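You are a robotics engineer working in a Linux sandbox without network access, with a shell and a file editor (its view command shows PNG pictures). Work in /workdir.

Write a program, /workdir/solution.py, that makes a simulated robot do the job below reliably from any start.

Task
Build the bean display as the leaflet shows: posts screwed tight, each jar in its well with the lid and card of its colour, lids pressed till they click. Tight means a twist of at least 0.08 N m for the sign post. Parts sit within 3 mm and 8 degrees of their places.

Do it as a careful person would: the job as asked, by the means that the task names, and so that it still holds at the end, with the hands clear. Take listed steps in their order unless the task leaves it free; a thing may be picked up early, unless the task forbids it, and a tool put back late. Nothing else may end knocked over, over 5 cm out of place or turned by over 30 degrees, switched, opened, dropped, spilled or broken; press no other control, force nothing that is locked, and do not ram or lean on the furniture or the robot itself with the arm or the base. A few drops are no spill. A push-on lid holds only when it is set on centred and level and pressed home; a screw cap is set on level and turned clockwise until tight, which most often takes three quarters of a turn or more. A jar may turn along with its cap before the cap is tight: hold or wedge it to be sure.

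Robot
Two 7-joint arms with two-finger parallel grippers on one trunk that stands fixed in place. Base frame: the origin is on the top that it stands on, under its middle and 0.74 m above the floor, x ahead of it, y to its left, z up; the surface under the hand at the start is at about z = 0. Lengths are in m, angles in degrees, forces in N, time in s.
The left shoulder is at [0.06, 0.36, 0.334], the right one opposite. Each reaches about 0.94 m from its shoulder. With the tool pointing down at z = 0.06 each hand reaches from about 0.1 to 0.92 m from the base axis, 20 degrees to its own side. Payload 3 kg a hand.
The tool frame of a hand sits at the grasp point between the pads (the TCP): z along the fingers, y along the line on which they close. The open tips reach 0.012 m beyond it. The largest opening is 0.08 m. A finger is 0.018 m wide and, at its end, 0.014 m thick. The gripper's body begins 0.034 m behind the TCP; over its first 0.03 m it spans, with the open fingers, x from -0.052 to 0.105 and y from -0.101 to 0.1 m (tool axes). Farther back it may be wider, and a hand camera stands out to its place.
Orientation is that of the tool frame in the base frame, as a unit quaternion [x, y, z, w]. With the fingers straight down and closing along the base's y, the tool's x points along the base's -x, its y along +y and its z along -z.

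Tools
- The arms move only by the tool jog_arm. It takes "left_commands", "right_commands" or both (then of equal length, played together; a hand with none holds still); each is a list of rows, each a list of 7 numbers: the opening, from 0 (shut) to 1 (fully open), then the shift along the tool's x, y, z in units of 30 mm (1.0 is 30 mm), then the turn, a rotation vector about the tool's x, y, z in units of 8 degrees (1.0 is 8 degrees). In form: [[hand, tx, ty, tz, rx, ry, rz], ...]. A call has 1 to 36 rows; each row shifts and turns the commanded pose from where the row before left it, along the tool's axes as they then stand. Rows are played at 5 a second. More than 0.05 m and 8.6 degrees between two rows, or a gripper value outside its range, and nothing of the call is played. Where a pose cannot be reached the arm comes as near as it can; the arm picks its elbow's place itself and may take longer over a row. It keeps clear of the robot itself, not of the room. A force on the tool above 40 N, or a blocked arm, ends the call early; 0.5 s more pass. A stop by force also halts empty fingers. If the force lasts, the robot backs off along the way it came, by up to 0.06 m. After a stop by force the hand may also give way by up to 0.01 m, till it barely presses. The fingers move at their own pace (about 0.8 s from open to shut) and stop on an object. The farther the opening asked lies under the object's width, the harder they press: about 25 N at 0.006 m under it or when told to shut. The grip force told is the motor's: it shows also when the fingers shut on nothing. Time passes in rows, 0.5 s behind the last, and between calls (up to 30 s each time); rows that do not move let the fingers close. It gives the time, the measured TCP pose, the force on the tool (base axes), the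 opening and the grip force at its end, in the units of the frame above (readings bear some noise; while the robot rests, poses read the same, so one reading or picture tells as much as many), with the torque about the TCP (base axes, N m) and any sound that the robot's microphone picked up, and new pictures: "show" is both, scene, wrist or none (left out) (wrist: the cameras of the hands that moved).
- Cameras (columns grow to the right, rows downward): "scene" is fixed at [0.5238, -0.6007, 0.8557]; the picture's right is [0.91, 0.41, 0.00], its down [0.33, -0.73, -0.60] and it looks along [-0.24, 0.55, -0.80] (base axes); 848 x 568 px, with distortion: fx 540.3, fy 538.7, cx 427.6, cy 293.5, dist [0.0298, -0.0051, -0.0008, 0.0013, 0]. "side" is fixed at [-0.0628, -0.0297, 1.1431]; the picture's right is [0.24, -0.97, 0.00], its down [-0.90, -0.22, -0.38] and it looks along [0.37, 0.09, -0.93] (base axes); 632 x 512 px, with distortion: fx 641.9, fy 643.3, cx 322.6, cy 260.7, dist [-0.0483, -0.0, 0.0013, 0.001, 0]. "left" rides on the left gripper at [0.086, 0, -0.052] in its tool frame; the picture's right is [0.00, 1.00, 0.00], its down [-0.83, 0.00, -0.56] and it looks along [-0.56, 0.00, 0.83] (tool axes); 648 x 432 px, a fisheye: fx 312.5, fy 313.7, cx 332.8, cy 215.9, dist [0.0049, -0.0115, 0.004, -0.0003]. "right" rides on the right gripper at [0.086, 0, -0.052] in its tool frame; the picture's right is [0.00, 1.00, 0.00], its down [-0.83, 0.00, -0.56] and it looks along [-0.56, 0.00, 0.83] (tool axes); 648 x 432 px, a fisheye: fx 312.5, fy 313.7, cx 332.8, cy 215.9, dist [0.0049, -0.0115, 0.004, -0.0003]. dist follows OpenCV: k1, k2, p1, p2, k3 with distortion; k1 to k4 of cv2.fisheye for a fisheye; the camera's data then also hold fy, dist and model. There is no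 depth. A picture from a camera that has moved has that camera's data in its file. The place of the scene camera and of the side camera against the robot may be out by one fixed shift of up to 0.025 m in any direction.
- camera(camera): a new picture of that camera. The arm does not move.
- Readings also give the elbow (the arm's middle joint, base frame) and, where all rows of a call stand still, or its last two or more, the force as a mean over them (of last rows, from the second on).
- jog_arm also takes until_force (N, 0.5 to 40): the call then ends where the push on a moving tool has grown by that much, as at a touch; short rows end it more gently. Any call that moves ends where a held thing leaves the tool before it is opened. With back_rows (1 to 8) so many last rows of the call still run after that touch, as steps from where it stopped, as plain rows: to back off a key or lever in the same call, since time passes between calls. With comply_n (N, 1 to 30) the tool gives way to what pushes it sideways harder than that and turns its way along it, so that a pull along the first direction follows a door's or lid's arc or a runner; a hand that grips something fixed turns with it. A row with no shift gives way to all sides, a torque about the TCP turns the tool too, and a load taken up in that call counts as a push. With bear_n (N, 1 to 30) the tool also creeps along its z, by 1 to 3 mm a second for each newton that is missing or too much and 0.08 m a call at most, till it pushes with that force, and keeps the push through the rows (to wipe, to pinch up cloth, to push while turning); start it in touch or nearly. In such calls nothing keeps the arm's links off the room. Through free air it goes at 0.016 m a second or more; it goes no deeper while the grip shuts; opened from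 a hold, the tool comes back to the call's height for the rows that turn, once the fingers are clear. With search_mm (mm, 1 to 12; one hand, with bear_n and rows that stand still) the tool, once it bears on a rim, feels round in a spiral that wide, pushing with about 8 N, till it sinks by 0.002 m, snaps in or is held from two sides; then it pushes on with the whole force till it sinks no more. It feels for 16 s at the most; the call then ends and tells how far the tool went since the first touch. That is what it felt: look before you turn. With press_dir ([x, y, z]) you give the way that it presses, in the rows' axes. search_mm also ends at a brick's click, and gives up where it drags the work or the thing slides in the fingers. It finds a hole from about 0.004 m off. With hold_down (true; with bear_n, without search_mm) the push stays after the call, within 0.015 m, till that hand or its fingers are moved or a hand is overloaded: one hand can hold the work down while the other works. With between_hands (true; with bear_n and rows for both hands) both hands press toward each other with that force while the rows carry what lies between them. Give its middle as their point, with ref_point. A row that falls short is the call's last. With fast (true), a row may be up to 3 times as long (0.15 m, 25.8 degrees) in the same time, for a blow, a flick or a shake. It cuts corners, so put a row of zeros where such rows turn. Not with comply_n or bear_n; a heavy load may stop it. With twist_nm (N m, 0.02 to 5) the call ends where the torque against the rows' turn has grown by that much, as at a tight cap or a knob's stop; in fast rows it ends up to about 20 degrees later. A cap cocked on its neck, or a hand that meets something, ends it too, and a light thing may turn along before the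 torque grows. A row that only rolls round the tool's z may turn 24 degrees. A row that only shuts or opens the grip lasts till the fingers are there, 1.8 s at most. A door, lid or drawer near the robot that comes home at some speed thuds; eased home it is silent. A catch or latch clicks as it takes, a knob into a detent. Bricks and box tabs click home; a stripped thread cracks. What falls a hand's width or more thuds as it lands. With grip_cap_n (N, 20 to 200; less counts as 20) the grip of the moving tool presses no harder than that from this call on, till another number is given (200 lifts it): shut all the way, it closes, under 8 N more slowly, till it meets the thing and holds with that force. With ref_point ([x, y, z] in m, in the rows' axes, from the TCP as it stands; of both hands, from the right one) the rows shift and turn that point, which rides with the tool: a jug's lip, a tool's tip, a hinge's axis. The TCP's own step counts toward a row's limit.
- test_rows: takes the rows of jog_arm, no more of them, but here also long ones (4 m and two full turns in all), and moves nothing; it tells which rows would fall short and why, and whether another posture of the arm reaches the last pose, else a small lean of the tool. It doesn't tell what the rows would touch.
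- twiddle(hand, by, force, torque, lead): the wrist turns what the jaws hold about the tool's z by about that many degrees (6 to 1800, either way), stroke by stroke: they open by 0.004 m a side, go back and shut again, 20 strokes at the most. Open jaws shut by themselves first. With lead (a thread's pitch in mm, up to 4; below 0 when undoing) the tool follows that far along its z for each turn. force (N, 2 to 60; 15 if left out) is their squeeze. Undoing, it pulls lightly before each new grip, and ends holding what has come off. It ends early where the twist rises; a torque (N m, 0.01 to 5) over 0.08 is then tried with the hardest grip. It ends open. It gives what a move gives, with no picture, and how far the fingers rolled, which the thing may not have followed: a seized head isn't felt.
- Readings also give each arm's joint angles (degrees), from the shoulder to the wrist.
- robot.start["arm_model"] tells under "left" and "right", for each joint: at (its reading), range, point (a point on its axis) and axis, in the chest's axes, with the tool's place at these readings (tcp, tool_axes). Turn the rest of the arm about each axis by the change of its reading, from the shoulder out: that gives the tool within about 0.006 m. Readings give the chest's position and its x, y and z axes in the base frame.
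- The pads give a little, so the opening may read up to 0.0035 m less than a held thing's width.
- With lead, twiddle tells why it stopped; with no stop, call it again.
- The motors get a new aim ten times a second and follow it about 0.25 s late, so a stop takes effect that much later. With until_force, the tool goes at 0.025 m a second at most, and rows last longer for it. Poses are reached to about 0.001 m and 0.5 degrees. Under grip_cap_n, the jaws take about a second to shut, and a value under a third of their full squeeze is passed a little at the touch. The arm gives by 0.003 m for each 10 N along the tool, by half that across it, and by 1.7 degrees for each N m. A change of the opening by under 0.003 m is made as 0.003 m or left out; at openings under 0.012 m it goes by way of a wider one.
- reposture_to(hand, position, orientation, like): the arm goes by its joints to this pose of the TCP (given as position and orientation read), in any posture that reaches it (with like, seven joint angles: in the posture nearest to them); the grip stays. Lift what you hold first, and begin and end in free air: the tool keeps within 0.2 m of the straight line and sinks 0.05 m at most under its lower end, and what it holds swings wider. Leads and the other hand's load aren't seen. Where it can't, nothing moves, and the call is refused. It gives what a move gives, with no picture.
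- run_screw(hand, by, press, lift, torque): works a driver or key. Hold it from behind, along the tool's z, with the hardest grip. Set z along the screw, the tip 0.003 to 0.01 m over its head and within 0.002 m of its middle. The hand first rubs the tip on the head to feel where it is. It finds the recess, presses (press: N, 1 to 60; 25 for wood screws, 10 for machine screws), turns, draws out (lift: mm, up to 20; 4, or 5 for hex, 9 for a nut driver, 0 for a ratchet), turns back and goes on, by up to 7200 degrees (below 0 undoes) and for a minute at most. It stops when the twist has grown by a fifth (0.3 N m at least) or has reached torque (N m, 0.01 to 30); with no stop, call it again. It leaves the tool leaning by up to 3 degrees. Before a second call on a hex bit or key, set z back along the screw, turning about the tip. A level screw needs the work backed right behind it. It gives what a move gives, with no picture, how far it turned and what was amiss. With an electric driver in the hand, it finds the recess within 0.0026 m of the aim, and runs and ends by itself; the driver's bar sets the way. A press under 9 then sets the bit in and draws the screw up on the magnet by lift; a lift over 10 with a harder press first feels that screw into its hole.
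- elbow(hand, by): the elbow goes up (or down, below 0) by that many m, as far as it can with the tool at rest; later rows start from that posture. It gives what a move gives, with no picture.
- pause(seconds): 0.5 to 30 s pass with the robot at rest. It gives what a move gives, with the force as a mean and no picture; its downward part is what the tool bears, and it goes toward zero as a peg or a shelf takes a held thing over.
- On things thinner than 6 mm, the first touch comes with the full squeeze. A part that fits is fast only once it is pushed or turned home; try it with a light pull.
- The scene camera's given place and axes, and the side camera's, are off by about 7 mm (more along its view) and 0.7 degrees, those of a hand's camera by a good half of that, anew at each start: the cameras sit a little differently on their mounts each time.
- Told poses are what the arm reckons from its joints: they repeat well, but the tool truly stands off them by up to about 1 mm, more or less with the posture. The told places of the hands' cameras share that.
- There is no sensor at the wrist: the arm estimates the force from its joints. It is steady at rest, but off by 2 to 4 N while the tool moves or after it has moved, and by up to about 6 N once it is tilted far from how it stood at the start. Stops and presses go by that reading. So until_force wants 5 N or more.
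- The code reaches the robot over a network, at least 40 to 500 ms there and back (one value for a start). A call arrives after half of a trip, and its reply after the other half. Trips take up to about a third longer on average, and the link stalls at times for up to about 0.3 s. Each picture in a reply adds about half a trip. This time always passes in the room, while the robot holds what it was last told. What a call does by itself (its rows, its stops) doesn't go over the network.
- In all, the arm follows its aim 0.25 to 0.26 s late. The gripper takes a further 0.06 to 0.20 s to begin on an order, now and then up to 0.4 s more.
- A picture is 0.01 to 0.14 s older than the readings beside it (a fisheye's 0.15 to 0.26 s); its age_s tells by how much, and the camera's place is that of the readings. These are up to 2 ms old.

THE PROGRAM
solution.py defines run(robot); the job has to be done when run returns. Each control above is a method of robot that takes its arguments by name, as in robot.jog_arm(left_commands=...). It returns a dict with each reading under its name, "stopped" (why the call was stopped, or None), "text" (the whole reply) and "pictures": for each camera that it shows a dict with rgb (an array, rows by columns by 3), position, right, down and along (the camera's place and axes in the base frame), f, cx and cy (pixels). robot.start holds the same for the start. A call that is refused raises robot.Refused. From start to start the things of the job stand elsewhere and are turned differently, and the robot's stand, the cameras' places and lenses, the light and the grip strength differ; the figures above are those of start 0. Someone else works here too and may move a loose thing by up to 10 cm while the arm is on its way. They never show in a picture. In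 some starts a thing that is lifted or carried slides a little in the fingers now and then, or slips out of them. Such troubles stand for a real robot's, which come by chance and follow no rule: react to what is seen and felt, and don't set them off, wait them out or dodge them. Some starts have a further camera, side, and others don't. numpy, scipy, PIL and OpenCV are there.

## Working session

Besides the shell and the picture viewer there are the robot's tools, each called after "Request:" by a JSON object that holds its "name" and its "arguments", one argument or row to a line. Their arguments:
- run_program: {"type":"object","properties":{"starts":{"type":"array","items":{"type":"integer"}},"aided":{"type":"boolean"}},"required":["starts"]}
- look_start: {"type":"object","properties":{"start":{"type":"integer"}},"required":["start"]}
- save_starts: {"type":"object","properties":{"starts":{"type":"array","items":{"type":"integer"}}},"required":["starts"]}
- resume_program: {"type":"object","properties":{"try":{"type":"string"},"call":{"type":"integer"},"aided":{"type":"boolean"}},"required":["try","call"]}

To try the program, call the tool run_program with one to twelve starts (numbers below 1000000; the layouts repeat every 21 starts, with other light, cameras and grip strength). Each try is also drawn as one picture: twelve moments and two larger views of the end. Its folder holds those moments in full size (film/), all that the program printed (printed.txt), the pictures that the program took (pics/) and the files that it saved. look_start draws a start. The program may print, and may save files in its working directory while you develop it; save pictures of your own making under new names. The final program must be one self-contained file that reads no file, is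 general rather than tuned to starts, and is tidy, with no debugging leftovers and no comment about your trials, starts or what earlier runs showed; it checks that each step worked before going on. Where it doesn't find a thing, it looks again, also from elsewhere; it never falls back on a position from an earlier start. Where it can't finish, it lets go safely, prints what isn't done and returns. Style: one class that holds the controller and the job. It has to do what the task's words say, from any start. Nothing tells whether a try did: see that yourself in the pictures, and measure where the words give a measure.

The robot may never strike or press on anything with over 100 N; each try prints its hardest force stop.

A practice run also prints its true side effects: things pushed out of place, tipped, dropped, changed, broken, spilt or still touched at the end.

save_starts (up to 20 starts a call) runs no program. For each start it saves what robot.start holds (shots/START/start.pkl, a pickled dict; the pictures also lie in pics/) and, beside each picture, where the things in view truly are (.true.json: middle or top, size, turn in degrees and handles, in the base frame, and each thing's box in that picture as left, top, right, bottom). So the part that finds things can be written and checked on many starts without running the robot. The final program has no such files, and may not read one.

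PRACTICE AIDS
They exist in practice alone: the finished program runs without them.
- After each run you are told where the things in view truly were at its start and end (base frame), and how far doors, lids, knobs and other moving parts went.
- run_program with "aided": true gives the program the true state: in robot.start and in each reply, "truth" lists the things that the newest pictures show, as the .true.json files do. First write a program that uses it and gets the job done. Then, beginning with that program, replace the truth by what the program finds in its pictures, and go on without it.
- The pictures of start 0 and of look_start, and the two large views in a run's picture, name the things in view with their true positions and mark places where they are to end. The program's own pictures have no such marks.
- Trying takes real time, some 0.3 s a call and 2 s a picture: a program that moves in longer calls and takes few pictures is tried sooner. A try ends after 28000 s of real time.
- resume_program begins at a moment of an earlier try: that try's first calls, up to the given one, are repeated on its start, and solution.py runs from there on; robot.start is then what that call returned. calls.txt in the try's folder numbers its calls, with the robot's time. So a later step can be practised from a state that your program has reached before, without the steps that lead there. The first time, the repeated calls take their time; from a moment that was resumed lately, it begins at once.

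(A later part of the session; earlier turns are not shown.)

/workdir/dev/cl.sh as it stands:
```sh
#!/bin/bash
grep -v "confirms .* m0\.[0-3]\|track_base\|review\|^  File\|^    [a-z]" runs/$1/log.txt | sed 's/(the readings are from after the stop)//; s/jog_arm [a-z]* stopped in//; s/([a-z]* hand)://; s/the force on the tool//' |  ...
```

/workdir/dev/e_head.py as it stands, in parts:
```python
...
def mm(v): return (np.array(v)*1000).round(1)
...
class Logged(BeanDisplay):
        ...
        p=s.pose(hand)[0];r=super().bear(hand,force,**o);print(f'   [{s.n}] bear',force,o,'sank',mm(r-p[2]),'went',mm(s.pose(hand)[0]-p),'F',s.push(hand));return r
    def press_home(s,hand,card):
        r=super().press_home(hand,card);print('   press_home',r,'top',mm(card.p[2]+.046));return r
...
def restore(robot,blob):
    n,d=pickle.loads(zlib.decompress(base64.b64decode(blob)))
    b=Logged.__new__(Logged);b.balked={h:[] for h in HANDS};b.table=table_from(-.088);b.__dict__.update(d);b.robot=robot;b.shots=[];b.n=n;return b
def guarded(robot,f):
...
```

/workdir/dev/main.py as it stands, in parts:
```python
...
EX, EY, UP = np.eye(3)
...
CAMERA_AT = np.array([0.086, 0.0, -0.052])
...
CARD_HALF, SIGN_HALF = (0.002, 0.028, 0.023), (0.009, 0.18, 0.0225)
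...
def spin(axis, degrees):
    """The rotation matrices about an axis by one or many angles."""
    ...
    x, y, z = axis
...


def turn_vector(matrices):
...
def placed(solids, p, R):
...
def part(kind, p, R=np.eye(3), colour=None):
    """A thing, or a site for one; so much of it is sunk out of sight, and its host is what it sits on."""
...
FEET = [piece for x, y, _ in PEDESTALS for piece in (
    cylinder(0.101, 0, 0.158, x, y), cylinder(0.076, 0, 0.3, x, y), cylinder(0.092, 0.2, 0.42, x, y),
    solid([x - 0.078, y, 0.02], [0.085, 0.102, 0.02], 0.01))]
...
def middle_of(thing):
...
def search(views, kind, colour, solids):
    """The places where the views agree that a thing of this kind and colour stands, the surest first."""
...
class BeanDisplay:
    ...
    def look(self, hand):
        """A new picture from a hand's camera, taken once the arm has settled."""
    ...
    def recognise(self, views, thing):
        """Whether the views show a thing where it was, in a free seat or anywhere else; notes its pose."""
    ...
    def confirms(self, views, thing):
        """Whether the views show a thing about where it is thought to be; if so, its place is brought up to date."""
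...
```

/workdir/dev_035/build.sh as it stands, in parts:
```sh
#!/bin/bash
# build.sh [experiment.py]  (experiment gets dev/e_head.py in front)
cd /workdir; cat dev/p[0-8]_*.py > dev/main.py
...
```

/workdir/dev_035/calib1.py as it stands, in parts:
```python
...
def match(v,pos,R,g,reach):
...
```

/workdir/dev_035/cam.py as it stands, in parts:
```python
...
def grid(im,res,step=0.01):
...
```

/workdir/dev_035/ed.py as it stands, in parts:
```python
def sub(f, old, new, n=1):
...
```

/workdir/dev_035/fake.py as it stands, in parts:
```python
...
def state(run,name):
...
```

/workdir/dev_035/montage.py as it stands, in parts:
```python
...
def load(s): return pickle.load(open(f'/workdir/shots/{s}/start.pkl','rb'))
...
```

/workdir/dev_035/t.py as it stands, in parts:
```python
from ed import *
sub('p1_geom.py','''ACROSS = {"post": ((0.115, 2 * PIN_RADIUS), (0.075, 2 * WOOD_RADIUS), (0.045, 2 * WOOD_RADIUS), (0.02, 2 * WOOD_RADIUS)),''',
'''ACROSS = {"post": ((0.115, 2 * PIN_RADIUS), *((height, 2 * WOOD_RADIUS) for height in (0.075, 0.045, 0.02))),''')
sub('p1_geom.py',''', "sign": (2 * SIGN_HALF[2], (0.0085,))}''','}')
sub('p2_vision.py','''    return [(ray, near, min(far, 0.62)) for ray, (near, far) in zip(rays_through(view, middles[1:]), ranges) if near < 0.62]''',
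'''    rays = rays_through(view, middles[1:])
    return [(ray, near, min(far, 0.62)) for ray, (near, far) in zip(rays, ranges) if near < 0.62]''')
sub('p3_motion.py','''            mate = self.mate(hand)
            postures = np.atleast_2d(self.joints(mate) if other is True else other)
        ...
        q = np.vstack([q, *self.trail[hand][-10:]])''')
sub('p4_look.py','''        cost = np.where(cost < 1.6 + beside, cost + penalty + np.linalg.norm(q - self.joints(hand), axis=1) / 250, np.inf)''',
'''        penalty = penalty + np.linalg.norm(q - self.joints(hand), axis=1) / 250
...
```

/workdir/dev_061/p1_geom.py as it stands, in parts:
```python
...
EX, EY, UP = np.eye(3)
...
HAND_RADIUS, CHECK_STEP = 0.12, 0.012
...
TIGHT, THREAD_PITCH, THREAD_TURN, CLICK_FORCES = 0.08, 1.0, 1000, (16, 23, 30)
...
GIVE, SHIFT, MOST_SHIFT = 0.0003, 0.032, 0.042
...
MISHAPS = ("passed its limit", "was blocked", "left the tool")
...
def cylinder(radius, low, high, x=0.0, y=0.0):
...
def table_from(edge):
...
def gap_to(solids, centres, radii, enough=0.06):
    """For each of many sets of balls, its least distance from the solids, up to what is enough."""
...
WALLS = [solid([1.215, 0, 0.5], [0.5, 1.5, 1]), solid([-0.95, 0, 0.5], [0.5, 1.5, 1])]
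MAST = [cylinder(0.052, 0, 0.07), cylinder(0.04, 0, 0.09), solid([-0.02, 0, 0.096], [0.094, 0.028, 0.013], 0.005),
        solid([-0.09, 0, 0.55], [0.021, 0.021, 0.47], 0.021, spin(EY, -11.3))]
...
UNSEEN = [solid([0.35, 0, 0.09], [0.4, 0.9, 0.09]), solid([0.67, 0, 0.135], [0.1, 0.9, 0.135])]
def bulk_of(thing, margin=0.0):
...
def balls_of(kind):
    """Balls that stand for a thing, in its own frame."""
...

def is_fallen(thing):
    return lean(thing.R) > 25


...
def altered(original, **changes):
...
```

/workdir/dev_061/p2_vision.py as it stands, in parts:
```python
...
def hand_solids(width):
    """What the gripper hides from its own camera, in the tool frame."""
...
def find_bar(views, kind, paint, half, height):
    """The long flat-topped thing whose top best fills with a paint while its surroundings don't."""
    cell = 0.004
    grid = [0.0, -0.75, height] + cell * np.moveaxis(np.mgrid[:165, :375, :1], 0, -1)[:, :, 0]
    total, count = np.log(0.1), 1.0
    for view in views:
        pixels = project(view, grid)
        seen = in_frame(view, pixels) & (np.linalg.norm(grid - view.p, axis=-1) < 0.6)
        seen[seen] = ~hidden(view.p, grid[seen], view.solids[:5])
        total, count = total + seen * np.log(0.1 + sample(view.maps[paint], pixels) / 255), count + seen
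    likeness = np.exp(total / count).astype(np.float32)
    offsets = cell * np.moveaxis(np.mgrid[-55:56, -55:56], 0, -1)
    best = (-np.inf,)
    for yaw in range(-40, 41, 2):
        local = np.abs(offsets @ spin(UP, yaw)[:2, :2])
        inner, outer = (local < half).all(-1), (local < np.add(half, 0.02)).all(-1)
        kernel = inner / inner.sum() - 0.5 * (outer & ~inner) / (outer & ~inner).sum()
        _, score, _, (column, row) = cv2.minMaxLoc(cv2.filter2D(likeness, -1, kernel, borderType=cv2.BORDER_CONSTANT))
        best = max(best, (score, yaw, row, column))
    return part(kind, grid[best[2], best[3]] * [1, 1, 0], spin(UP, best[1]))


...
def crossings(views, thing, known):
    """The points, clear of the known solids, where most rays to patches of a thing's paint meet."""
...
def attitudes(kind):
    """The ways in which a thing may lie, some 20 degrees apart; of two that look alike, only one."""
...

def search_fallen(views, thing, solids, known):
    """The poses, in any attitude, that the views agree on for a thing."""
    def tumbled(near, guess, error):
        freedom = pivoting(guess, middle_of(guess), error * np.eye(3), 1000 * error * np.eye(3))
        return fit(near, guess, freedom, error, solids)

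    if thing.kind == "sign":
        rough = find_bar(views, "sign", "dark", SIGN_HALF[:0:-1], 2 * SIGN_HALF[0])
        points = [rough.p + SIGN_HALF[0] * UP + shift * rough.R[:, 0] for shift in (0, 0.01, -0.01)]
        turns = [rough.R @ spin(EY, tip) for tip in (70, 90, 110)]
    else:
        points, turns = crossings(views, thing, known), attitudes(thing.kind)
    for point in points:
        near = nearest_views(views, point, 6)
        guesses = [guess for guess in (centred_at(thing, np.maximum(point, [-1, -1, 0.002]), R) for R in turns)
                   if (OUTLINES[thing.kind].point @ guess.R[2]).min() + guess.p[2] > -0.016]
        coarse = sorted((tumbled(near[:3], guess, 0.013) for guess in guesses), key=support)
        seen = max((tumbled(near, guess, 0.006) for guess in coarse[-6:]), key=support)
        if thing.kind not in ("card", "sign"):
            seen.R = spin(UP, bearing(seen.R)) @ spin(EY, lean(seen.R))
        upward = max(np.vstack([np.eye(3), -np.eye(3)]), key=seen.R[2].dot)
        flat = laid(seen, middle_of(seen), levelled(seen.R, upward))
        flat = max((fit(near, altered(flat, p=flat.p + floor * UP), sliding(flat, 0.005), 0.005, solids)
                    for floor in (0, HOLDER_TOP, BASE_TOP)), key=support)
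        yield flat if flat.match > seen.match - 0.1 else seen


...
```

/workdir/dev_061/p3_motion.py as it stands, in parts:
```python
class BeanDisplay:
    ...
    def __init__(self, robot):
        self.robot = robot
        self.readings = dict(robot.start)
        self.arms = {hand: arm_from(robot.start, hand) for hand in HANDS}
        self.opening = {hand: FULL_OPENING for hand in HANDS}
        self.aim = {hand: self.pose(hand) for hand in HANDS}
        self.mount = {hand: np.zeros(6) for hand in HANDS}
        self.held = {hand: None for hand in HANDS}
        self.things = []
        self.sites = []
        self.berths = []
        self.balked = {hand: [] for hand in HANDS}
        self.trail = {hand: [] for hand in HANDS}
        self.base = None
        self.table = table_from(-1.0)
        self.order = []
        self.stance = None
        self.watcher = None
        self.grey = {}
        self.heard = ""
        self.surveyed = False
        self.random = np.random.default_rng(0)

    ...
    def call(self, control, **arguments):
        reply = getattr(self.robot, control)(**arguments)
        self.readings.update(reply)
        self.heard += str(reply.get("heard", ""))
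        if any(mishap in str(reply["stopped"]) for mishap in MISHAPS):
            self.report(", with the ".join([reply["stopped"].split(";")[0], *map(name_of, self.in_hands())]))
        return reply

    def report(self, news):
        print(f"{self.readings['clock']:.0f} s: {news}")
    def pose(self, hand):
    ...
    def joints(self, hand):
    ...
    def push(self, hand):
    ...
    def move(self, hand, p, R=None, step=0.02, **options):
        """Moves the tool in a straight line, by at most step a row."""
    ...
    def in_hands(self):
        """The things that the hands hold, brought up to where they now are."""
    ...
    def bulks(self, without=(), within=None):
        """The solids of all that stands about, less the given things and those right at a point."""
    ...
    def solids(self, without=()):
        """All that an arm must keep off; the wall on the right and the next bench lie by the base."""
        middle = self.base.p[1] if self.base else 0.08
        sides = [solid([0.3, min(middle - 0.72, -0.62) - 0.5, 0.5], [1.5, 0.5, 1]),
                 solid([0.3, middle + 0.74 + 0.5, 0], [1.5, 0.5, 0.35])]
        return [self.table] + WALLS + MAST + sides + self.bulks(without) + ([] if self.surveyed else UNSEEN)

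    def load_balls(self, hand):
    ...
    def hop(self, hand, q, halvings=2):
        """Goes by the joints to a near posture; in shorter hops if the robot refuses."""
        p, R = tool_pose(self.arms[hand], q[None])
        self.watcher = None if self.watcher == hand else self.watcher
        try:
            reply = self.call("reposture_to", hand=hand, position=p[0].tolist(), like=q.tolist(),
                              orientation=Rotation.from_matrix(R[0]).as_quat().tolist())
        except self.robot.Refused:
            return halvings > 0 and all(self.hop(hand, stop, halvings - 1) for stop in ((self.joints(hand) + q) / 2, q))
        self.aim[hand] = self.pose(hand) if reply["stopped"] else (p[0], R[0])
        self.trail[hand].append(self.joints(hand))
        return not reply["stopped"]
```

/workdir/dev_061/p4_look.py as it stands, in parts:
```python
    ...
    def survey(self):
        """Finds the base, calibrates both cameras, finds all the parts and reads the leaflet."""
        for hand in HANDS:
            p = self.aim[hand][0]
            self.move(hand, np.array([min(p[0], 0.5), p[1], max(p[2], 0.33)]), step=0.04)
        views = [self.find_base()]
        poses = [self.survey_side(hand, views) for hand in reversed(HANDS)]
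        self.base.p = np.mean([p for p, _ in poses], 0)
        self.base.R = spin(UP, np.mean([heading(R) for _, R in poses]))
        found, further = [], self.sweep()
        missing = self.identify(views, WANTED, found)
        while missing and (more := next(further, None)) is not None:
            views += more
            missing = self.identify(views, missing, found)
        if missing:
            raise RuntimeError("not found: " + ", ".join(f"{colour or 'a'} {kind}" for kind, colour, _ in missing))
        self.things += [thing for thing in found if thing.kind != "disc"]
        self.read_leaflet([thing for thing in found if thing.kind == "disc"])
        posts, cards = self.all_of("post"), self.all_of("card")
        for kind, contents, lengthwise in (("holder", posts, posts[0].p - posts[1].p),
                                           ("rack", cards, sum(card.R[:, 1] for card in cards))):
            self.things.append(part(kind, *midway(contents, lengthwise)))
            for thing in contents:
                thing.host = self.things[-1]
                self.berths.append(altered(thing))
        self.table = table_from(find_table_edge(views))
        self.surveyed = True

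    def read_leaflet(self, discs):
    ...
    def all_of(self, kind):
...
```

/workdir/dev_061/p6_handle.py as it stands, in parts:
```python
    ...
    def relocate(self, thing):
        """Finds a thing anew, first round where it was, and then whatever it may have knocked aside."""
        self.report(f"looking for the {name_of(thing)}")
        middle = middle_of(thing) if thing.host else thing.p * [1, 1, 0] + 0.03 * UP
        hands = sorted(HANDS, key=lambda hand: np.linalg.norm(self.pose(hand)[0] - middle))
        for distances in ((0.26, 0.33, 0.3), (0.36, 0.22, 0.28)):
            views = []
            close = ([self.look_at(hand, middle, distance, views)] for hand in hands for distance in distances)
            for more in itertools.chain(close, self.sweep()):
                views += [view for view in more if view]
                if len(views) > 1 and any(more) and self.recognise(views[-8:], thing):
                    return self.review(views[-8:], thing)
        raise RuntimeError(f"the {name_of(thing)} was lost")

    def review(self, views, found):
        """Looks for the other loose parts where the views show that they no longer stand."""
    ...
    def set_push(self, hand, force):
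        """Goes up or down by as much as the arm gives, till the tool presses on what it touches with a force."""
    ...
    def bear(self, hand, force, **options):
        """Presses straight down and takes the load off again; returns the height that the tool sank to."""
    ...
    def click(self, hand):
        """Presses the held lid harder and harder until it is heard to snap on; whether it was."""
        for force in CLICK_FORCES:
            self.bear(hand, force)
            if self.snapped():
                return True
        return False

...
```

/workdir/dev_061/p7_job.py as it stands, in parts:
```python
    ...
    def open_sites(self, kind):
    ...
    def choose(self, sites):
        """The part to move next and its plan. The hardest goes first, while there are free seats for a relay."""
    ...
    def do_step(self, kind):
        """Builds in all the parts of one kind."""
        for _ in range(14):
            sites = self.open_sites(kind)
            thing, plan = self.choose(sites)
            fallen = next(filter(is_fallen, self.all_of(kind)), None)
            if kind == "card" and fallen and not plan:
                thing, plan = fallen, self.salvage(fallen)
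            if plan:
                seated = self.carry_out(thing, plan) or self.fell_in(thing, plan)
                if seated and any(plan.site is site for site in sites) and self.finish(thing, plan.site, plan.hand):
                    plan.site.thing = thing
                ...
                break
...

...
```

```bash
cd /workdir/dev; python3 - <<'E'
from ed import sub
sub('p3_motion.py','''        self.berths = []
''','''        self.berths = []
        self.doubts = []
''')
sub('p3_motion.py','''        return [self.table] + WALLS + MAST + sides + self.bulks(without) + ([] if self.surveyed else UNSEEN)
''','''        return [self.table] + WALLS + MAST + sides + self.bulks(without) + self.doubts
''')
sub('p3_motion.py','''        self.doubts = []
''','''        self.doubts = list(UNSEEN)
''')
sub('p3_motion.py','''        self.surveyed = False
''','')
sub('p4_look.py','''        self.surveyed = True
''','''        self.doubts = []
''')
sub('p3_motion.py','''"""All that an arm must keep off; the wall on the right and the next bench lie by the base."""''',
 '''"""All that an arm must keep off, or may have to; the wall on the right and the next bench lie by the base."""''')
sub('p3_motion.py','''        """Goes by the joints to a near posture; in shorter hops if the robot refuses."""
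''','''        """Goes by the joints to a near posture; in shorter hops if the robot refuses.

        Where the hand runs into something, all the room around and beneath it is in doubt.
        """
''')
sub('p3_motion.py','''        self.trail[hand].append(self.joints(hand))
''','''        if MISHAPS[0] in str(reply["stopped"]):
            x, y, z = self.pose(hand)[0]
            self.doubts.append(cylinder(2 * HAND_RADIUS, -z, z, x, y))
        self.trail[hand].append(self.joints(hand))
''')
sub('p1_geom.py','''def is_fallen(thing):''','''def lodged(thing, solids):
    """A copy of a thing that falls, where it first comes near enough to one of the solids to be caught."""
    balls, falls = balls_of(thing.kind), np.arange(0, 0.8, 0.005)[:, None] * UP
    gaps = gap_to(solids, (thing.p - falls)[:, None] + balls[:, :3] @ thing.R.T, balls[:, 3])
    return altered(thing, p=thing.p - falls[np.argmax(gaps < 0.02)])


def is_fallen(thing):''')
sub('p7_job.py','''            self.in_hands()
            self.held[hand], thing.p = None, thing.p * [1, 1, 0]
''','''            self.in_hands()
            self.doubts += bulk_of(lodged(thing, self.solids()), 0.01)
            self.held[hand], thing.p = None, thing.p * [1, 1, 0]
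''')
sub('p7_job.py','''            sites = self.open_sites(kind)
            thing, plan = self.choose(sites)
''','''            sites, self.doubts = self.open_sites(kind), []
            thing, plan = self.choose(sites)
''')
sub('p6_handle.py','''                    return self.review(views[-8:], thing)
''','''                    self.doubts = []
                    return self.review(views[-8:], thing)
''')
sub('p6_handle.py','''        """Presses the held lid harder and harder until it is heard to snap on; whether it was."""
        for force in CLICK_FORCES:
            self.bear(hand, force)
''','''        """Presses the held lid slowly, harder and harder, until it is heard to snap on; whether it was."""
        for force in CLICK_FORCES:
            self.move(hand, self.aim[hand][0] - (GIVE * force + 0.006) * UP, step=0.0006, until_force=force)
            self.set_push(hand, 0)
''')
sub('e_head.py','''    def press_home(s,hand,card):''','''    surveyed=property(lambda s: bool(s.all_of('rack')))
    def click(s,hand):
        p,n=s.pose(hand)[0],s.n;r=super().click(hand);print(f'   [{s.n}] click',r,'stages',(s.n-n)/3,'went',mm(s.pose(hand)[0]-p),'F',s.push(hand));return r
    def press_home(s,hand,card):''')
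sub('e_head.py','b.table=table_from(-.088);','b.table=table_from(-.088);b.doubts=[];')
E
grep -n "surveyed" p*.py fake.py | head; cd ..; dev/build.sh dev/e_all.py
```

```text
p1_geom.py:271:# Until the table has been surveyed, anything may stand here.
fake.py:23:    b.surveyed=True;b.order=list(COLOURS)
```

Request:
{"name": "run_program", "arguments": {
  "starts": [159,158]
}}

```text
start 159: the program ran to its end; ended at 1519 s after 670 calls; force stops 0; side effects: none; picture: runs/063_start159/film.png
truly, at the start (base frame, m): house blend jar middle [0.457, 0.09, 0.031], turned 124.0 degrees; house blend card middle [0.35, -0.543, 0.028], turned -63.0 degrees; highland coffee jar middle [0.456, -0.114, 0.031], turned 12.0 degrees; highland coffee card middle [0.314, -0.472, 0.028], turned -63.0 degrees; filter coffee jar middle [0.449, -0.031, 0.031], turned 24.0 degrees; filter coffee card middle [0.4, -0.518, 0.028], turned -63.0 degrees; valley coffee jar middle [0.142, 0.233, 0.031], turned 55.0 degrees; valley coffee card middle [0.364, -0.447, 0.028], turned -63.0 degrees; brass finial middle [0.078, 0.048, 0.013], turned 120.0 degrees; brass finial middle [0.119, -0.145, 0.013], turned -122.0 degrees; header sign middle [0.375, -0.192, 0.023], turned -90.0 degrees; jar lid middle [0.23, -0.498, 0.008], turned 72.0 degrees; jar lid middle [0.127, -0.212, 0.008], turned 47.0 degrees; jar lid middle [0.222, -0.415, 0.008], turned -14.0 degrees; jar lid middle [0.445, -0.233, 0.008], turned -41.0 degrees; sign post middle [0.32, 0.148, 0.09], turned -105.0 degrees
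truly, at the end (base frame, m): house blend jar middle [0.264, -0.026, 0.045], turned -129.0 degrees; house blend card middle [0.214, -0.029, 0.037], turned -88.0 degrees; highland coffee jar middle [0.267, -0.109, 0.045], turned 14.0 degrees; highland coffee card middle [0.217, -0.112, 0.037], turned 92.0 degrees; filter coffee jar middle [0.271, -0.195, 0.045], turned 26.0 degrees; filter coffee card middle [0.22, -0.196, 0.037], turned 92.0 degrees; valley coffee jar middle [0.275, -0.28, 0.045], turned 174.0 degrees; valley coffee card middle [0.224, -0.281, 0.037], turned 92.0 degrees; brass finial middle [0.303, 0.014, 0.181], turned 32.0 degrees; brass finial middle [0.316, -0.315, 0.181], turned -74.0 degrees; header sign middle [0.309, -0.152, 0.146], turned -88.0 degrees; jar lid middle [0.264, -0.026, 0.074], turned -95.0 degrees; jar lid middle [0.267, -0.109, 0.074], turned 63.0 degrees; jar lid middle [0.271, -0.195, 0.074], turned 63.0 degrees; jar lid middle [0.275, -0.28, 0.074], turned 142.0 degrees; sign post middle [0.304, 0.014, 0.1], turned -111.0 degrees
153 pics; 670 calls; cpu 212 clock 1519.1 MB 318

start 158: the program ran to its end; ended at 1561 s after 652 calls; force stops 0; side effects: none; picture: runs/063_start158/film.png
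truly, at the start (base frame, m): house blend jar middle [0.284, 0.401, 0.031], turned -98.0 degrees; house blend card middle [0.277, -0.24, 0.028], turned -97.0 degrees; highland coffee jar middle [0.207, 0.406, 0.031], turned -177.0 degrees; highland coffee card middle [0.286, -0.161, 0.028], turned -97.0 degrees; filter coffee jar middle [0.086, 0.145, 0.031], turned 151.0 degrees; filter coffee card middle [0.333, -0.246, 0.028], turned -97.0 degrees; valley coffee jar middle [0.268, 0.524, 0.031], turned -14.0 degrees; valley coffee card middle [0.342, -0.167, 0.028], turned -97.0 degrees; brass finial middle [0.403, 0.22, 0.013], turned -116.0 degrees; brass finial middle [0.151, 0.226, 0.013], turned 157.0 degrees; header sign middle [0.348, 0.112, 0.023], turned -89.0 degrees; jar lid middle [0.436, -0.317, 0.008], turned 51.0 degrees; jar lid middle [0.404, 0.077, 0.008], turned -84.0 degrees; jar lid middle [0.141, -0.132, 0.008], turned -142.0 degrees; jar lid middle [0.406, -0.019, 0.008], turned 96.0 degrees; sign post middle [0.385, 0.461, 0.09], turned -77.0 degrees
truly, at the end (base frame, m): house blend jar middle [0.259, 0.257, 0.045], turned 143.0 degrees; house blend card middle [0.208, 0.256, 0.037], turned 90.0 degrees; highland coffee jar middle [0.259, 0.173, 0.045], turned 94.0 degrees; highland coffee card middle [0.209, 0.173, 0.037], turned -90.0 degrees; filter coffee jar middle [0.26, 0.089, 0.045], turned 91.0 degrees; filter coffee card middle [0.208, 0.088, 0.037], turned -90.0 degrees; valley coffee jar middle [0.259, 0.005, 0.045], turned 123.0 degrees; valley coffee card middle [0.209, 0.005, 0.037], turned -90.0 degrees; brass finial middle [0.3, -0.034, 0.181], turned -56.0 degrees; brass finial middle [0.299, 0.296, 0.181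], turned 139.0 degrees; header sign middle [0.3, 0.131, 0.146], turned -90.0 degrees; jar lid middle [0.259, 0.257, 0.074], turned -171.0 degrees; jar lid middle [0.259, 0.173, 0.074], turned -54.0 degrees; jar lid middle [0.26, 0.089, 0.074], turned -157.0 degrees; jar lid middle [0.259, 0.005, 0.074], turned -159.0 degrees; sign post middle [0.3, -0.034, 0.1], turned -153.0 degrees
149 pics; 652 calls; cpu 208 clock 1561.1 MB 313
```

```bash
cd /workdir; grep -h "click" runs/063_start15[89]/log.txt | cut -c1-110; dev/cl.sh 063_start159 | sed -n '/== sign/,/== finial/p' | grep -v "REFUSED" | tail -32; grep -h "^[0-9]* s:" runs/063_start158/log.txt
```

```text
   [317] click True stages 2.0 went [ 0.  -0.1 -1. ] F [ 0.7 -1.4 -1.7]
   [351] click True stages 1.0 went [-0.1  0.3 -1.5] F [-0.3 -0.2 -0.7]
   [385] click True stages 1.0 went [ 0.8 -0.2 -1.2] F [ 1.5 -3.4 -1.5]
   [418] click True stages 2.0 went [ 0.4  0.7 -1. ] F [ 2.7 -1.3 -0.7]
   [315] click True stages 2.0 went [ 0.5 -0.4 -1.2] F [1.  0.2 0.6]
   [387] click True stages 2.0 went [-0.7  0.7 -1.3] F [-0.4 -0.6 -0.2]
   [423] click True stages 2.0 went [-0.1 -0.5 -1.4] F [-0.7 -0.6  0.3]
-- ckpt 580 == sign [ 375.7 -192.     0. ] -> [ 309.8 -150.8  123. ] right pitch 0 grip [ 0.   0.  49.5] cost 4.9 t=1333 cpu=192
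      #131 confirms sign m0.43 c0.70 d[1.3 0.6 0. ] r[0.   0.   0.54]
      #132 confirms sign m0.56 c1.70 d[-1.1  0.1  0. ] r[ 0.    0.   -0.11]
      #134 take_aim v2 m0.76 c1.24 d[0.3 0.4 0.6] r0.1 lean0.2
   [603]  row 34  FORCE [ 309.3 -151.2  171.8] [0.1 2.7 0.7]
   [603] lower True off [-0.2 -0.1  0.6] F [0.1 2.7 0.7] w 0.0177
      #136 seen_in v2 m0.79 c1.08 d[-0.2 -0.5  0.1] r0.1 lean0.2
      #138 finish v2 m0.71 c1.56 d[ 0.2 -0.2  0.7] r1.6 lean1.5
-- ckpt 609 == finial [77.8 47.7  0. ] -> [303.4  13.8 168. ] right pitch -15 grip [-0.  -7.5 16.4] cost 10.1 t=1396 cpu=206
246 s: the post has slid in the fingers
```

```bash
cd /workdir; python3 - <<'E'
import glob,re,collections
ev=[];n=collections.Counter()
for f in sorted(sum([glob.glob(f'runs/{r}_*/log.txt') for r in('027','029','032','034','044','050','053','063')],[])):
    t=open(f).read()
    if 'TEST DROP' in t: continue
    for blk in t.split('== ')[1:]:
        m=re.match(r'(?:\w+ )?(post|jar|lid|card|sign|finial) \[.*grip \[([^\]]*)\]',blk)
        if not m: continue
        k,g=m[1],float(m[2].split()[-1]);n[k,round(g)]+=1
        d=[[float(x) for x in s.split()] for s in re.findall(r'take_aim v\d.*? d\[([^\]]*)\]',blk)]
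        if 'left the tool' in blk: ev.append((k,g,'DROP',f[5:-8]))
        elif d and abs(d[0][2])>2.5: ev.append((k,g,d[0][2],f[5:-8]))
print({k:v for k,v in sorted(n.items()) if k[0] in('sign','card')})
for k in('sign','card','jar','lid','post','finial'): print(k,[(e[1],e[2]) for e in ev if e[0]==k])
E
sed -n 1,40p dev/rtest.py
```

```text
{('card', 44): 188, ('card', 49): 152, ('sign', 38): 5, ('sign', 50): 59}
sign [(49.5, 'DROP'), (49.5, -3.7), (49.5, 'DROP')]
card [(49.0, 'DROP'), (49.0, -17.6), (44.0, 'DROP'), (49.0, -4.7), (49.0, 'DROP'), (49.0, 'DROP'), (49.0, 'DROP'), (44.0, -3.3), (44.0, -5.8), (44.0, -28.9), (44.0, -5.9)]
jar [(43.0, 'DROP'), (43.0, 'DROP'), (43.0, -28.6), (43.0, 'DROP'), (43.0, 'DROP'), (43.0, 'DROP'), (43.0, -27.9), (43.0, 'DROP'), (43.0, 'DROP'), (43.0, 'DROP'), (43.0, 'DROP'), (43.0, 'DROP'), (43.0, 'DROP')]
lid [(17.4, -5.5), (17.4, -6.8), (17.4, -5.7), (17.0, -3.9)]
post [(136.0, 'DROP'), (136.0, 'DROP'), (136.0, 'DROP'), (136.0, 18.5), (136.0, 'DROP'), (136.0, 19.1), (136.0, -15.3)]
finial [(22.0, 'DROP'), (16.4, 'DROP'), (15.5, 'DROP'), (16.4, 'DROP')]
"""rtest.py RUN first_shot kind colour: replays recognise on the logged views"""
from fake import *
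HALF={'post':.072,'jar':.031,'lid':.0075,'card':.023,'sign':.0225,'finial':.013}
def setup(run):
    D=raw(run);S=D['shots'];b=state(run,'survey');b.mount=D['mount'];b.grey=D['grey']
    def view(i):
        s=S[i];b.readings=s['read'];pic={**s['pic'],'rgb':cv2.imdecode(s['pic']['rgb'],1)}
        b.things=pickle.loads(s['things']);b.base=b.things[0];b.held={h:None for h in HANDS}
        b.stand=lambda *a,**k:{'pictures':{s['cam']:pic}}
        v=b.look(s['cam']);v.truth=s['truth'];return v
    return b,view
def report(t,V):
    c=t.p+t.R[:,2]*HALF[t.kind];T=[u for v in V[-2:] for u in v.truth or [] if u['name'].split()[-1]==t.kind]
    u=min(T,key=lambda u:np.linalg.norm(u['centre']-c),default=None)
    return f"{t.kind} c{(c*1000).round()} lean {lean(t.R):.0f} axis {t.R[:,2]}"+(f" TRUE d{((u['centre']-c)*1000).round(1)} tilt {u['tilt']}" if u else '')
def replay(run,first,kind,colour=None,n=6,idx=None,plan=True):
    b,view=setup(run);V=[]
    for i in range(first,first+n):
        V.append(view(i))
        if len(V)<2: continue
        C=[t for t in b.all_of(kind) if t.colour==colour];t=C[idx] if idx is not None else max(C,key=lambda t:(t.host is None)*t.p[2]);b.lay_out()
        t0=time.time();ok=b.recognise(V[-8:],t);print(run,len(V),ok,f'{time.time()-t0:.0f}s',report(t,V) if ok else '',flush=True)
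        if ok:
            old=[(u,u.p) for u in b.things];t0=time.time();b.review(V,t);print('  review',f'{time.time()-t0:.0f}s',[report(u,V) for u,p in old if u.p is not p])
            return b,t,V
def showplan(b,t):
    for k in range(4):
        site=[s for s in b.sites if (s.kind,s.colour)==(t.kind,t.colour) and not b.standing_on(s)][0];t0=time.time();S=b.solids([t])
        pl=b.plan(t,site,S) or b.relay(t,site,S,S,lying=is_fallen(t))
        if not pl: print('  NO PLAN',f'{time.time()-t0:.0f}s');return
        R=pl.grip.R.T;print('  plan',pl.hand,f'pitch {np.degrees(np.arctan2(R[2,0],-R[2,2])):.0f} w{pl.grip.width} at',(-R@pl.grip.p*1000).round(),f'cost {pl.cost:.1f} ->',(pl.site.p*1000).round(),f'lean {lean(pl.site.R):.0f} {time.time()-t0:.0f}s',flush=True)
        if pl.site is site: return
        settle(t,pl.site)
if __name__=='__main__':
    r=replay(sys.argv[1],int(sys.argv[2]),*sys.argv[3:])
    if r:
        for t in r[0].things:
            if t is r[1] or t.kind in STEPS and is_fallen(t): showplan(r[0],t)
```

```bash
cd /workdir; python3 - <<'E'
import glob,re,collections
c=collections.Counter()
for f in sorted(glob.glob('runs/0[2-6]*/log.txt')):
    t=open(f).read()
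    for blk in t.split('== ')[1:]:
        m=re.search(r'(jog_arm|reposture_to) \w+ stopped (in row \d+)?.*left the tool (\[[^\]]*\])',blk)
        if m: c[m[1][:3],m[2]]+=1
        if blk.startswith('sign') and (m or 'TEST DROP' in blk): print(f[5:-8],blk[:24],m and m.groups(),re.findall(r'TEST DROP.*|FOUND.*|Error.*',blk))
print(c)
E
sed -n 1,22p dev/fake.py | cut -c1-220; grep -n "def " dev/fake.py
```

```text
027_start41 sign [358.   29.7   0. ] ('jog_arm', 'in row 6', '[359.4  50.1  79.2]') []
044_start101 sign [366.9 -10.5   0. ] ('reposture_to', None, '[299.  -11.4 290.2]') ['FOUND [ -1.2   0.9 123.3] lean 0.0 0.78']
056_start71 sign [354.8   3.4   0. ] ('jog_arm', 'in row 8', '[356.  -17.8 113.9]') ['FOUND [3.7 1.  0. ] lean 0.0 0.1']
Counter({('jog', 'in row 11'): 9, ('rep', None): 8, ('jog', 'in row 10'): 5, ('jog', 'in row 9'): 3, ('jog', 'in row 3'): 2, ('jog', 'in row 8'): 2, ('jog', 'in row 6'): 1, ('jog', 'in row 7'): 1, ('jog', 'in row 2'): 1})
from off import *
class Fake:
    class Refused(Exception): pass
    def __init__(s,st):
        s.start=pickle.load(open(f'/workdir/shots/{st}/start.pkl','rb'))
def world(st):
    b=BeanDisplay(Fake(st));T=truths(st)
    sg=[t for t in T if t[0]=='sign'][0][2]
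    b.base=part('base',[0.255 if sg[0]>.34 else .205,0.03-0.05*round((0.03-sg[1])/.05),0]);b.things=[b.base]
    lids=list(COLOURS)
    for k,c,p,yaw in T:
        if k=='post':
            d=spin(UP,yaw)@EX
            b.things+=[part('post',np.r_[p[:2],.018]),part('post',np.r_[p[:2],.018]+.06*d)]
        elif k=='lid': b.things.append(part(k,p*[1,1,0],colour=lids.pop()))
        elif k=='card': b.things.append(part(k,np.r_[p[:2],.005],spin(UP,yaw+90),c))
        elif k=='sign': b.things.append(part(k,p*[1,1,0],spin(UP,yaw+90)))
        else: b.things.append(part(k,p*[1,1,0],colour=c))
    posts, cards = b.all_of("post"), b.all_of("card")
    b.things += [part("holder", *midway(posts, posts[0].p - posts[1].p)),part("rack", *midway(cards, sum(card.R[:, 1] for card in cards))),part('leaflet',[b.base.p[0]+.245,b.base.p[1],0])]
    for t in posts: t.host=b.all_of('holder')[0]
    for t in cards: t.host=b.all_of('rack')[0]
4:    def __init__(s,st):
6:def world(st):
25:def steps(b):
31:def pitch_of(g): return round(np.degrees(np.arcsin(-g.R[0,2])))
33:def state(run,name):
36:def one(b,k,c): return [t for t in b.all_of(k) if t.colour==c][0]
```

```bash
cd /workdir/dev; python3 - <<'E'
from ed import sub
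sub('p2_vision.py','''    return part(kind, grid[best[2], best[3]] * [1, 1, 0], spin(UP, best[1]))
''','''    return altered(part(kind, grid[best[2], best[3]] * [1, 1, 0], spin(UP, best[1])), match=best[0], top=height)
''')
sub('p2_vision.py','''        rough = find_bar(views, "sign", "dark", SIGN_HALF[:0:-1], 2 * SIGN_HALF[0])
        points = [rough.p + SIGN_HALF[0] * UP + shift * rough.R[:, 0] for shift in (0, 0.01, -0.01)]
        turns = [rough.R @ spin(EY, tip) for tip in (70, 90, 110)]
''','''        rough = max((find_bar(views, "sign", "dark", (0.015, SIGN_HALF[1]), height)
                     for height in np.arange(0.01, 0.22, 0.015)), key=lambda bar: bar.match)
        points = [rough.p + rough.top * UP + shift * rough.R[:, 0] for shift in (0, 0.01, -0.01)]
        turns = [rough.R @ spin(EX, slope) @ spin(EY, tip) for slope in (0, 7, -7) for tip in range(-60, 91, 30)]
''')
E
cat > stest.py <<'E'
from fake import *
import json,sys
b=state('063_start159','580');b.doubts=[]
def view(n):
    j=json.load(open(f'/workdir/runs/062_start159/pics/{n}.json'));h=n.split('_')[1]
    j['rgb']=cv2.imread(f'/workdir/runs/062_start159/pics/{n}.png')[...,::-1]
    b.stand=lambda *a,**k:{'pictures':{h:j}}
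    v=b.look(h);A=np.array([[0,1,0],[-.827,0,-.562],[-.562,0,.827]]).T
    R=v.told_R@A.T;v.solids=placed(hand_solids(.001 if h=='right' else .03),v.told_p-R@CAMERA_AT,R)+FEET+MAST
    return v
b.look_at=lambda *a,**k:None
t=b.all_of('sign')[0]
for names in (['606_right','608_right','608_right'],['614_left','616_left','620_left'],['606_right','608_right','614_left','616_left','620_left','624_left'],['616_left','620_left','624_left','630_right','637_left','642_right']):
    t.p=np.array([.31,-.15,0]);t.R=b.base.R;t.host=None
    V=[view(n) for n in names];t0=time.time()
    print([round(find_bar(V,'sign','dark',(.015,.18),h).match,2) for h in np.arange(.01,.22,.015)],round(time.time()-t0))
    ok=b.recognise(V,t);print(len(V),ok,(middle_of(t)*1000).round(1),turn_vector(t.R).round(1),round(time.time()-t0),'s')
    if ok:
        print('  confirms',b.confirms(V,t),t.match,t.cover);pl=b.plan(t,b.open_sites('sign')[0],b.solids([t]));print('  plan',pl and (pl.hand,pl.cost))
E
cd ..; dev/build.sh dev/e_all.py; cd dev; timeout 550 python3 stest.py 2>&1 | tail -20
```

```text
[0.36, 0.36, 0.3, 0.27, 0.26, 0.26, 0.25, 0.23, 0.21, 0.21, 0.2, 0.21, 0.2, 0.18] 5
3 False [ 310.  -150.    22.5] [0.  0.  2.2] 13 s
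[0.24, 0.25, 0.23, 0.21, 0.21, 0.19, 0.19, 0.2, 0.21, 0.21, 0.19, 0.16, 0.13, 0.12] 5
3 False [ 310.  -150.    22.5] [0.  0.  2.2] 12 s
[0.27, 0.3, 0.26, 0.27, 0.27, 0.19, 0.17, 0.17, 0.2, 0.23, 0.2, 0.17, 0.16, 0.14] 6
6 False [ 310.  -150.    22.5] [0.  0.  2.2] 13 s
[0.27, 0.3, 0.27, 0.27, 0.26, 0.2, 0.19, 0.21, 0.29, 0.3, 0.24, 0.17, 0.16, 0.15] 5
6 True [ 259.4 -144.   139.2] [  2.5  -1.  -15.4] 12 s
  confirms True 0.6366953742299495 3.646551724137931
  plan ('left', np.float64(1.3343849059362183))
```

```bash
cd /workdir/dev; python3 - <<'E'
from ed import sub
sub('p2_vision.py','''    return altered(part(kind, grid[best[2], best[3]] * [1, 1, 0], spin(UP, best[1])), match=best[0], top=height)
''','''    return part(kind, grid[best[2], best[3]] * [1, 1, 0], spin(UP, best[1]))
''')
sub('p2_vision.py','''    if thing.kind == "sign":
        rough = max((find_bar(views, "sign", "dark", (0.015, SIGN_HALF[1]), height)
                     for height in np.arange(0.01, 0.22, 0.015)), key=lambda bar: bar.match)
        points = [rough.p + rough.top * UP + shift * rough.R[:, 0] for shift in (0, 0.01, -0.01)]
        turns = [rough.R @ spin(EX, slope) @ spin(EY, tip) for slope in (0, 7, -7) for tip in range(-60, 91, 30)]
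    else:
        points, turns = crossings(views, thing, known), attitudes(thing.kind)
    for point in points:
''','''    for point, turns in leads(views, thing, known):
''')
sub('p2_vision.py','''def search_fallen(views, thing, solids, known):''','''def leads(views, thing, known):
    """The points where a fallen thing's middle may be, each with the ways in which it may be turned."""
    if thing.kind != "sign":
        return [(point, attitudes(thing.kind)) for point in crossings(views, thing, known)]
    turns = np.array([spin(EX, slope) @ spin(EY, tip) for slope in (0, 8, -8) for tip in range(-60, 91, 30)])
    bars = {z: find_bar(views, "sign", "dark", (0.015, SIGN_HALF[1]), z) for z in np.arange(0.01, 0.22, 0.02)}
    return [(bar.p + z * UP, bar.R @ turns) for z, bar in bars.items()]


def search_fallen(views, thing, solids, known):''')
sub('stest.py','''    print([round(find_bar(V,'sign','dark',(.015,.18),h).match,2) for h in np.arange(.01,.22,.015)],round(time.time()-t0))
''','''    for s in sorted(search_fallen(V,t,b.bulks([t]),[]),key=certainty)[-3:]: print('   ',(middle_of(s)*1000).round(),turn_vector(s.R).round(),round(s.match,2),round(s.cover,1))
    t0=time.time()
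''')
E
cd ..; dev/build.sh dev/e_all.py; cd dev; timeout 550 python3 stest.py 2>&1 | tail -30
```

```text
    [198. -21. 130.] [-7. 70. -1.] 0.6 1.1
    [ 294. -101.  175.] [ -3. -82.   5.] 0.68 1.2
    [ 307. -148.  190.] [-5. -1.  2.] 0.72 1.4
3 True [ 306.7 -148.3  189.8] [-5.  -1.   1.6] 13 s
  confirms True 0.7124985784236628 1.396551724137931
  plan ('right', np.float64(1.2286510504116483))
    [ 261. -144.  139.] [  2.  -4. -16.] 0.65 2.1
    [ 261. -144.  139.] [  2.  -4. -16.] 0.65 2.1
    [ 261. -144.  139.] [  2.  -4. -16.] 0.66 2.1
3 True [ 260.8 -144.   138.8] [  2.1  -4.3 -15.5] 10 s
  confirms True 0.6542843812921347 2.094827586206897
  plan ('left', np.float64(1.5148224733657154))
    [ 260. -144.  139.] [  2.  -2. -15.] 0.47 3.6
    [ 550. -225.   27.] [-2. 90.  2.] 0.57 2.1
    [ 551. -252.   27.] [-2. 90.  2.] 0.59 2.0
6 True [ 551.3 -252.3   27. ] [-1.9 90.   1.9] 17 s
  confirms True 0.59136725521029 2.0
  plan None
    [ 550. -225.   27.] [-2. 90.  2.] 0.61 1.7
    [ 259. -144.  139.] [  3.  -1. -15.] 0.63 3.6
    [ 259. -144.  139.] [  3.  -1. -15.] 0.63 3.6
6 True [ 259.4 -144.   139.3] [  2.5  -1.1 -15.4] 20 s
  confirms True 0.6379376542287067 3.646551724137931
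  plan ('left', np.float64(1.3392036047836031))
```

```bash
cd /workdir && ls && ls dev && wc -l dev/p*.py && cat dev/build.sh && diff -rq dev dev_061 | head -30
```

```text
__pycache__
dev
dev_027
dev_032
dev_034
dev_035
dev_050
dev_052
dev_060
dev_061
dev_flatcard
pics
runs
shots
solution.py
solution_035.py
solution_050.py
solution_052.py
solution_060.py
solution_061.py
start0
badshow.py
base_x.py
bcand.py
bench.py
beval.py
beval2.py
bmatch.py
bshow.py
bsurvey.py
build.sh
calib1.py
calib2.py
cam.py
cl.sh
cover.py
dropstat.py
e1.py
e2.py
e3.py
e_all.py
e_card.py
e_cards.py
e_cardsonly.py
e_flat.py
e_fr.py
e_head.py
e_lib.py
e_mix.py
e_survey.py
ed.py
ev.sh
exp.py
fake.py
gstat.py
j125.py
ksim.py
log.sh
main.py
mont.py
montage.py
mpic.py
n2.py
n3.py
nsim.py
off.py
out
p1_geom.py
p2_vision.py
p3_motion.py
p4_look.py
p5_plan.py
p6_handle.py
p7_job.py
p9_run.py
plantest.py
rcases.py
re.sh
res.sh
rtest.py
seq.py
shoved.py
show.py
slides.py
stest.py
t.py
t2.py
truth.py
watchtest.py
why.py
   500 dev/p1_geom.py
   483 dev/p2_vision.py
   295 dev/p3_motion.py
   183 dev/p4_look.py
    94 dev/p5_plan.py
   368 dev/p6_handle.py
   397 dev/p7_job.py
     4 dev/p9_run.py
    21 dev/plantest.py
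  2345 total
#!/bin/bash
# build.sh [experiment.py]  (experiment gets dev/e_head.py in front)
cd /workdir; cat dev/p[0-8]_*.py > dev/main.py
if [ -n "$1" ]; then cat dev/main.py dev/e_head.py dev/e_lib.py $1 > solution.py; else cat dev/main.py dev/p9_*.py > solution.py 2>/dev/null; fi
python3 -m py_compile solution.py
Only in dev: badshow.py
Only in dev: base_x.py
Only in dev: bcand.py
Only in dev: bench.py
Only in dev: beval.py
Only in dev: beval2.py
Only in dev: bmatch.py
Only in dev: bshow.py
Only in dev: bsurvey.py
Only in dev: build.sh
Only in dev: calib1.py
Only in dev: calib2.py
Only in dev: cam.py
Only in dev: cl.sh
Only in dev: cover.py
Only in dev: dropstat.py
Only in dev: e1.py
Only in dev: e2.py
Only in dev: e3.py
Only in dev: e_all.py
Only in dev: e_card.py
Only in dev: e_cards.py
Only in dev: e_cardsonly.py
Only in dev: e_flat.py
Only in dev: e_fr.py
Only in dev: e_head.py
Only in dev: e_lib.py
Only in dev: e_mix.py
Only in dev: e_survey.py
Only in dev: ed.py
```

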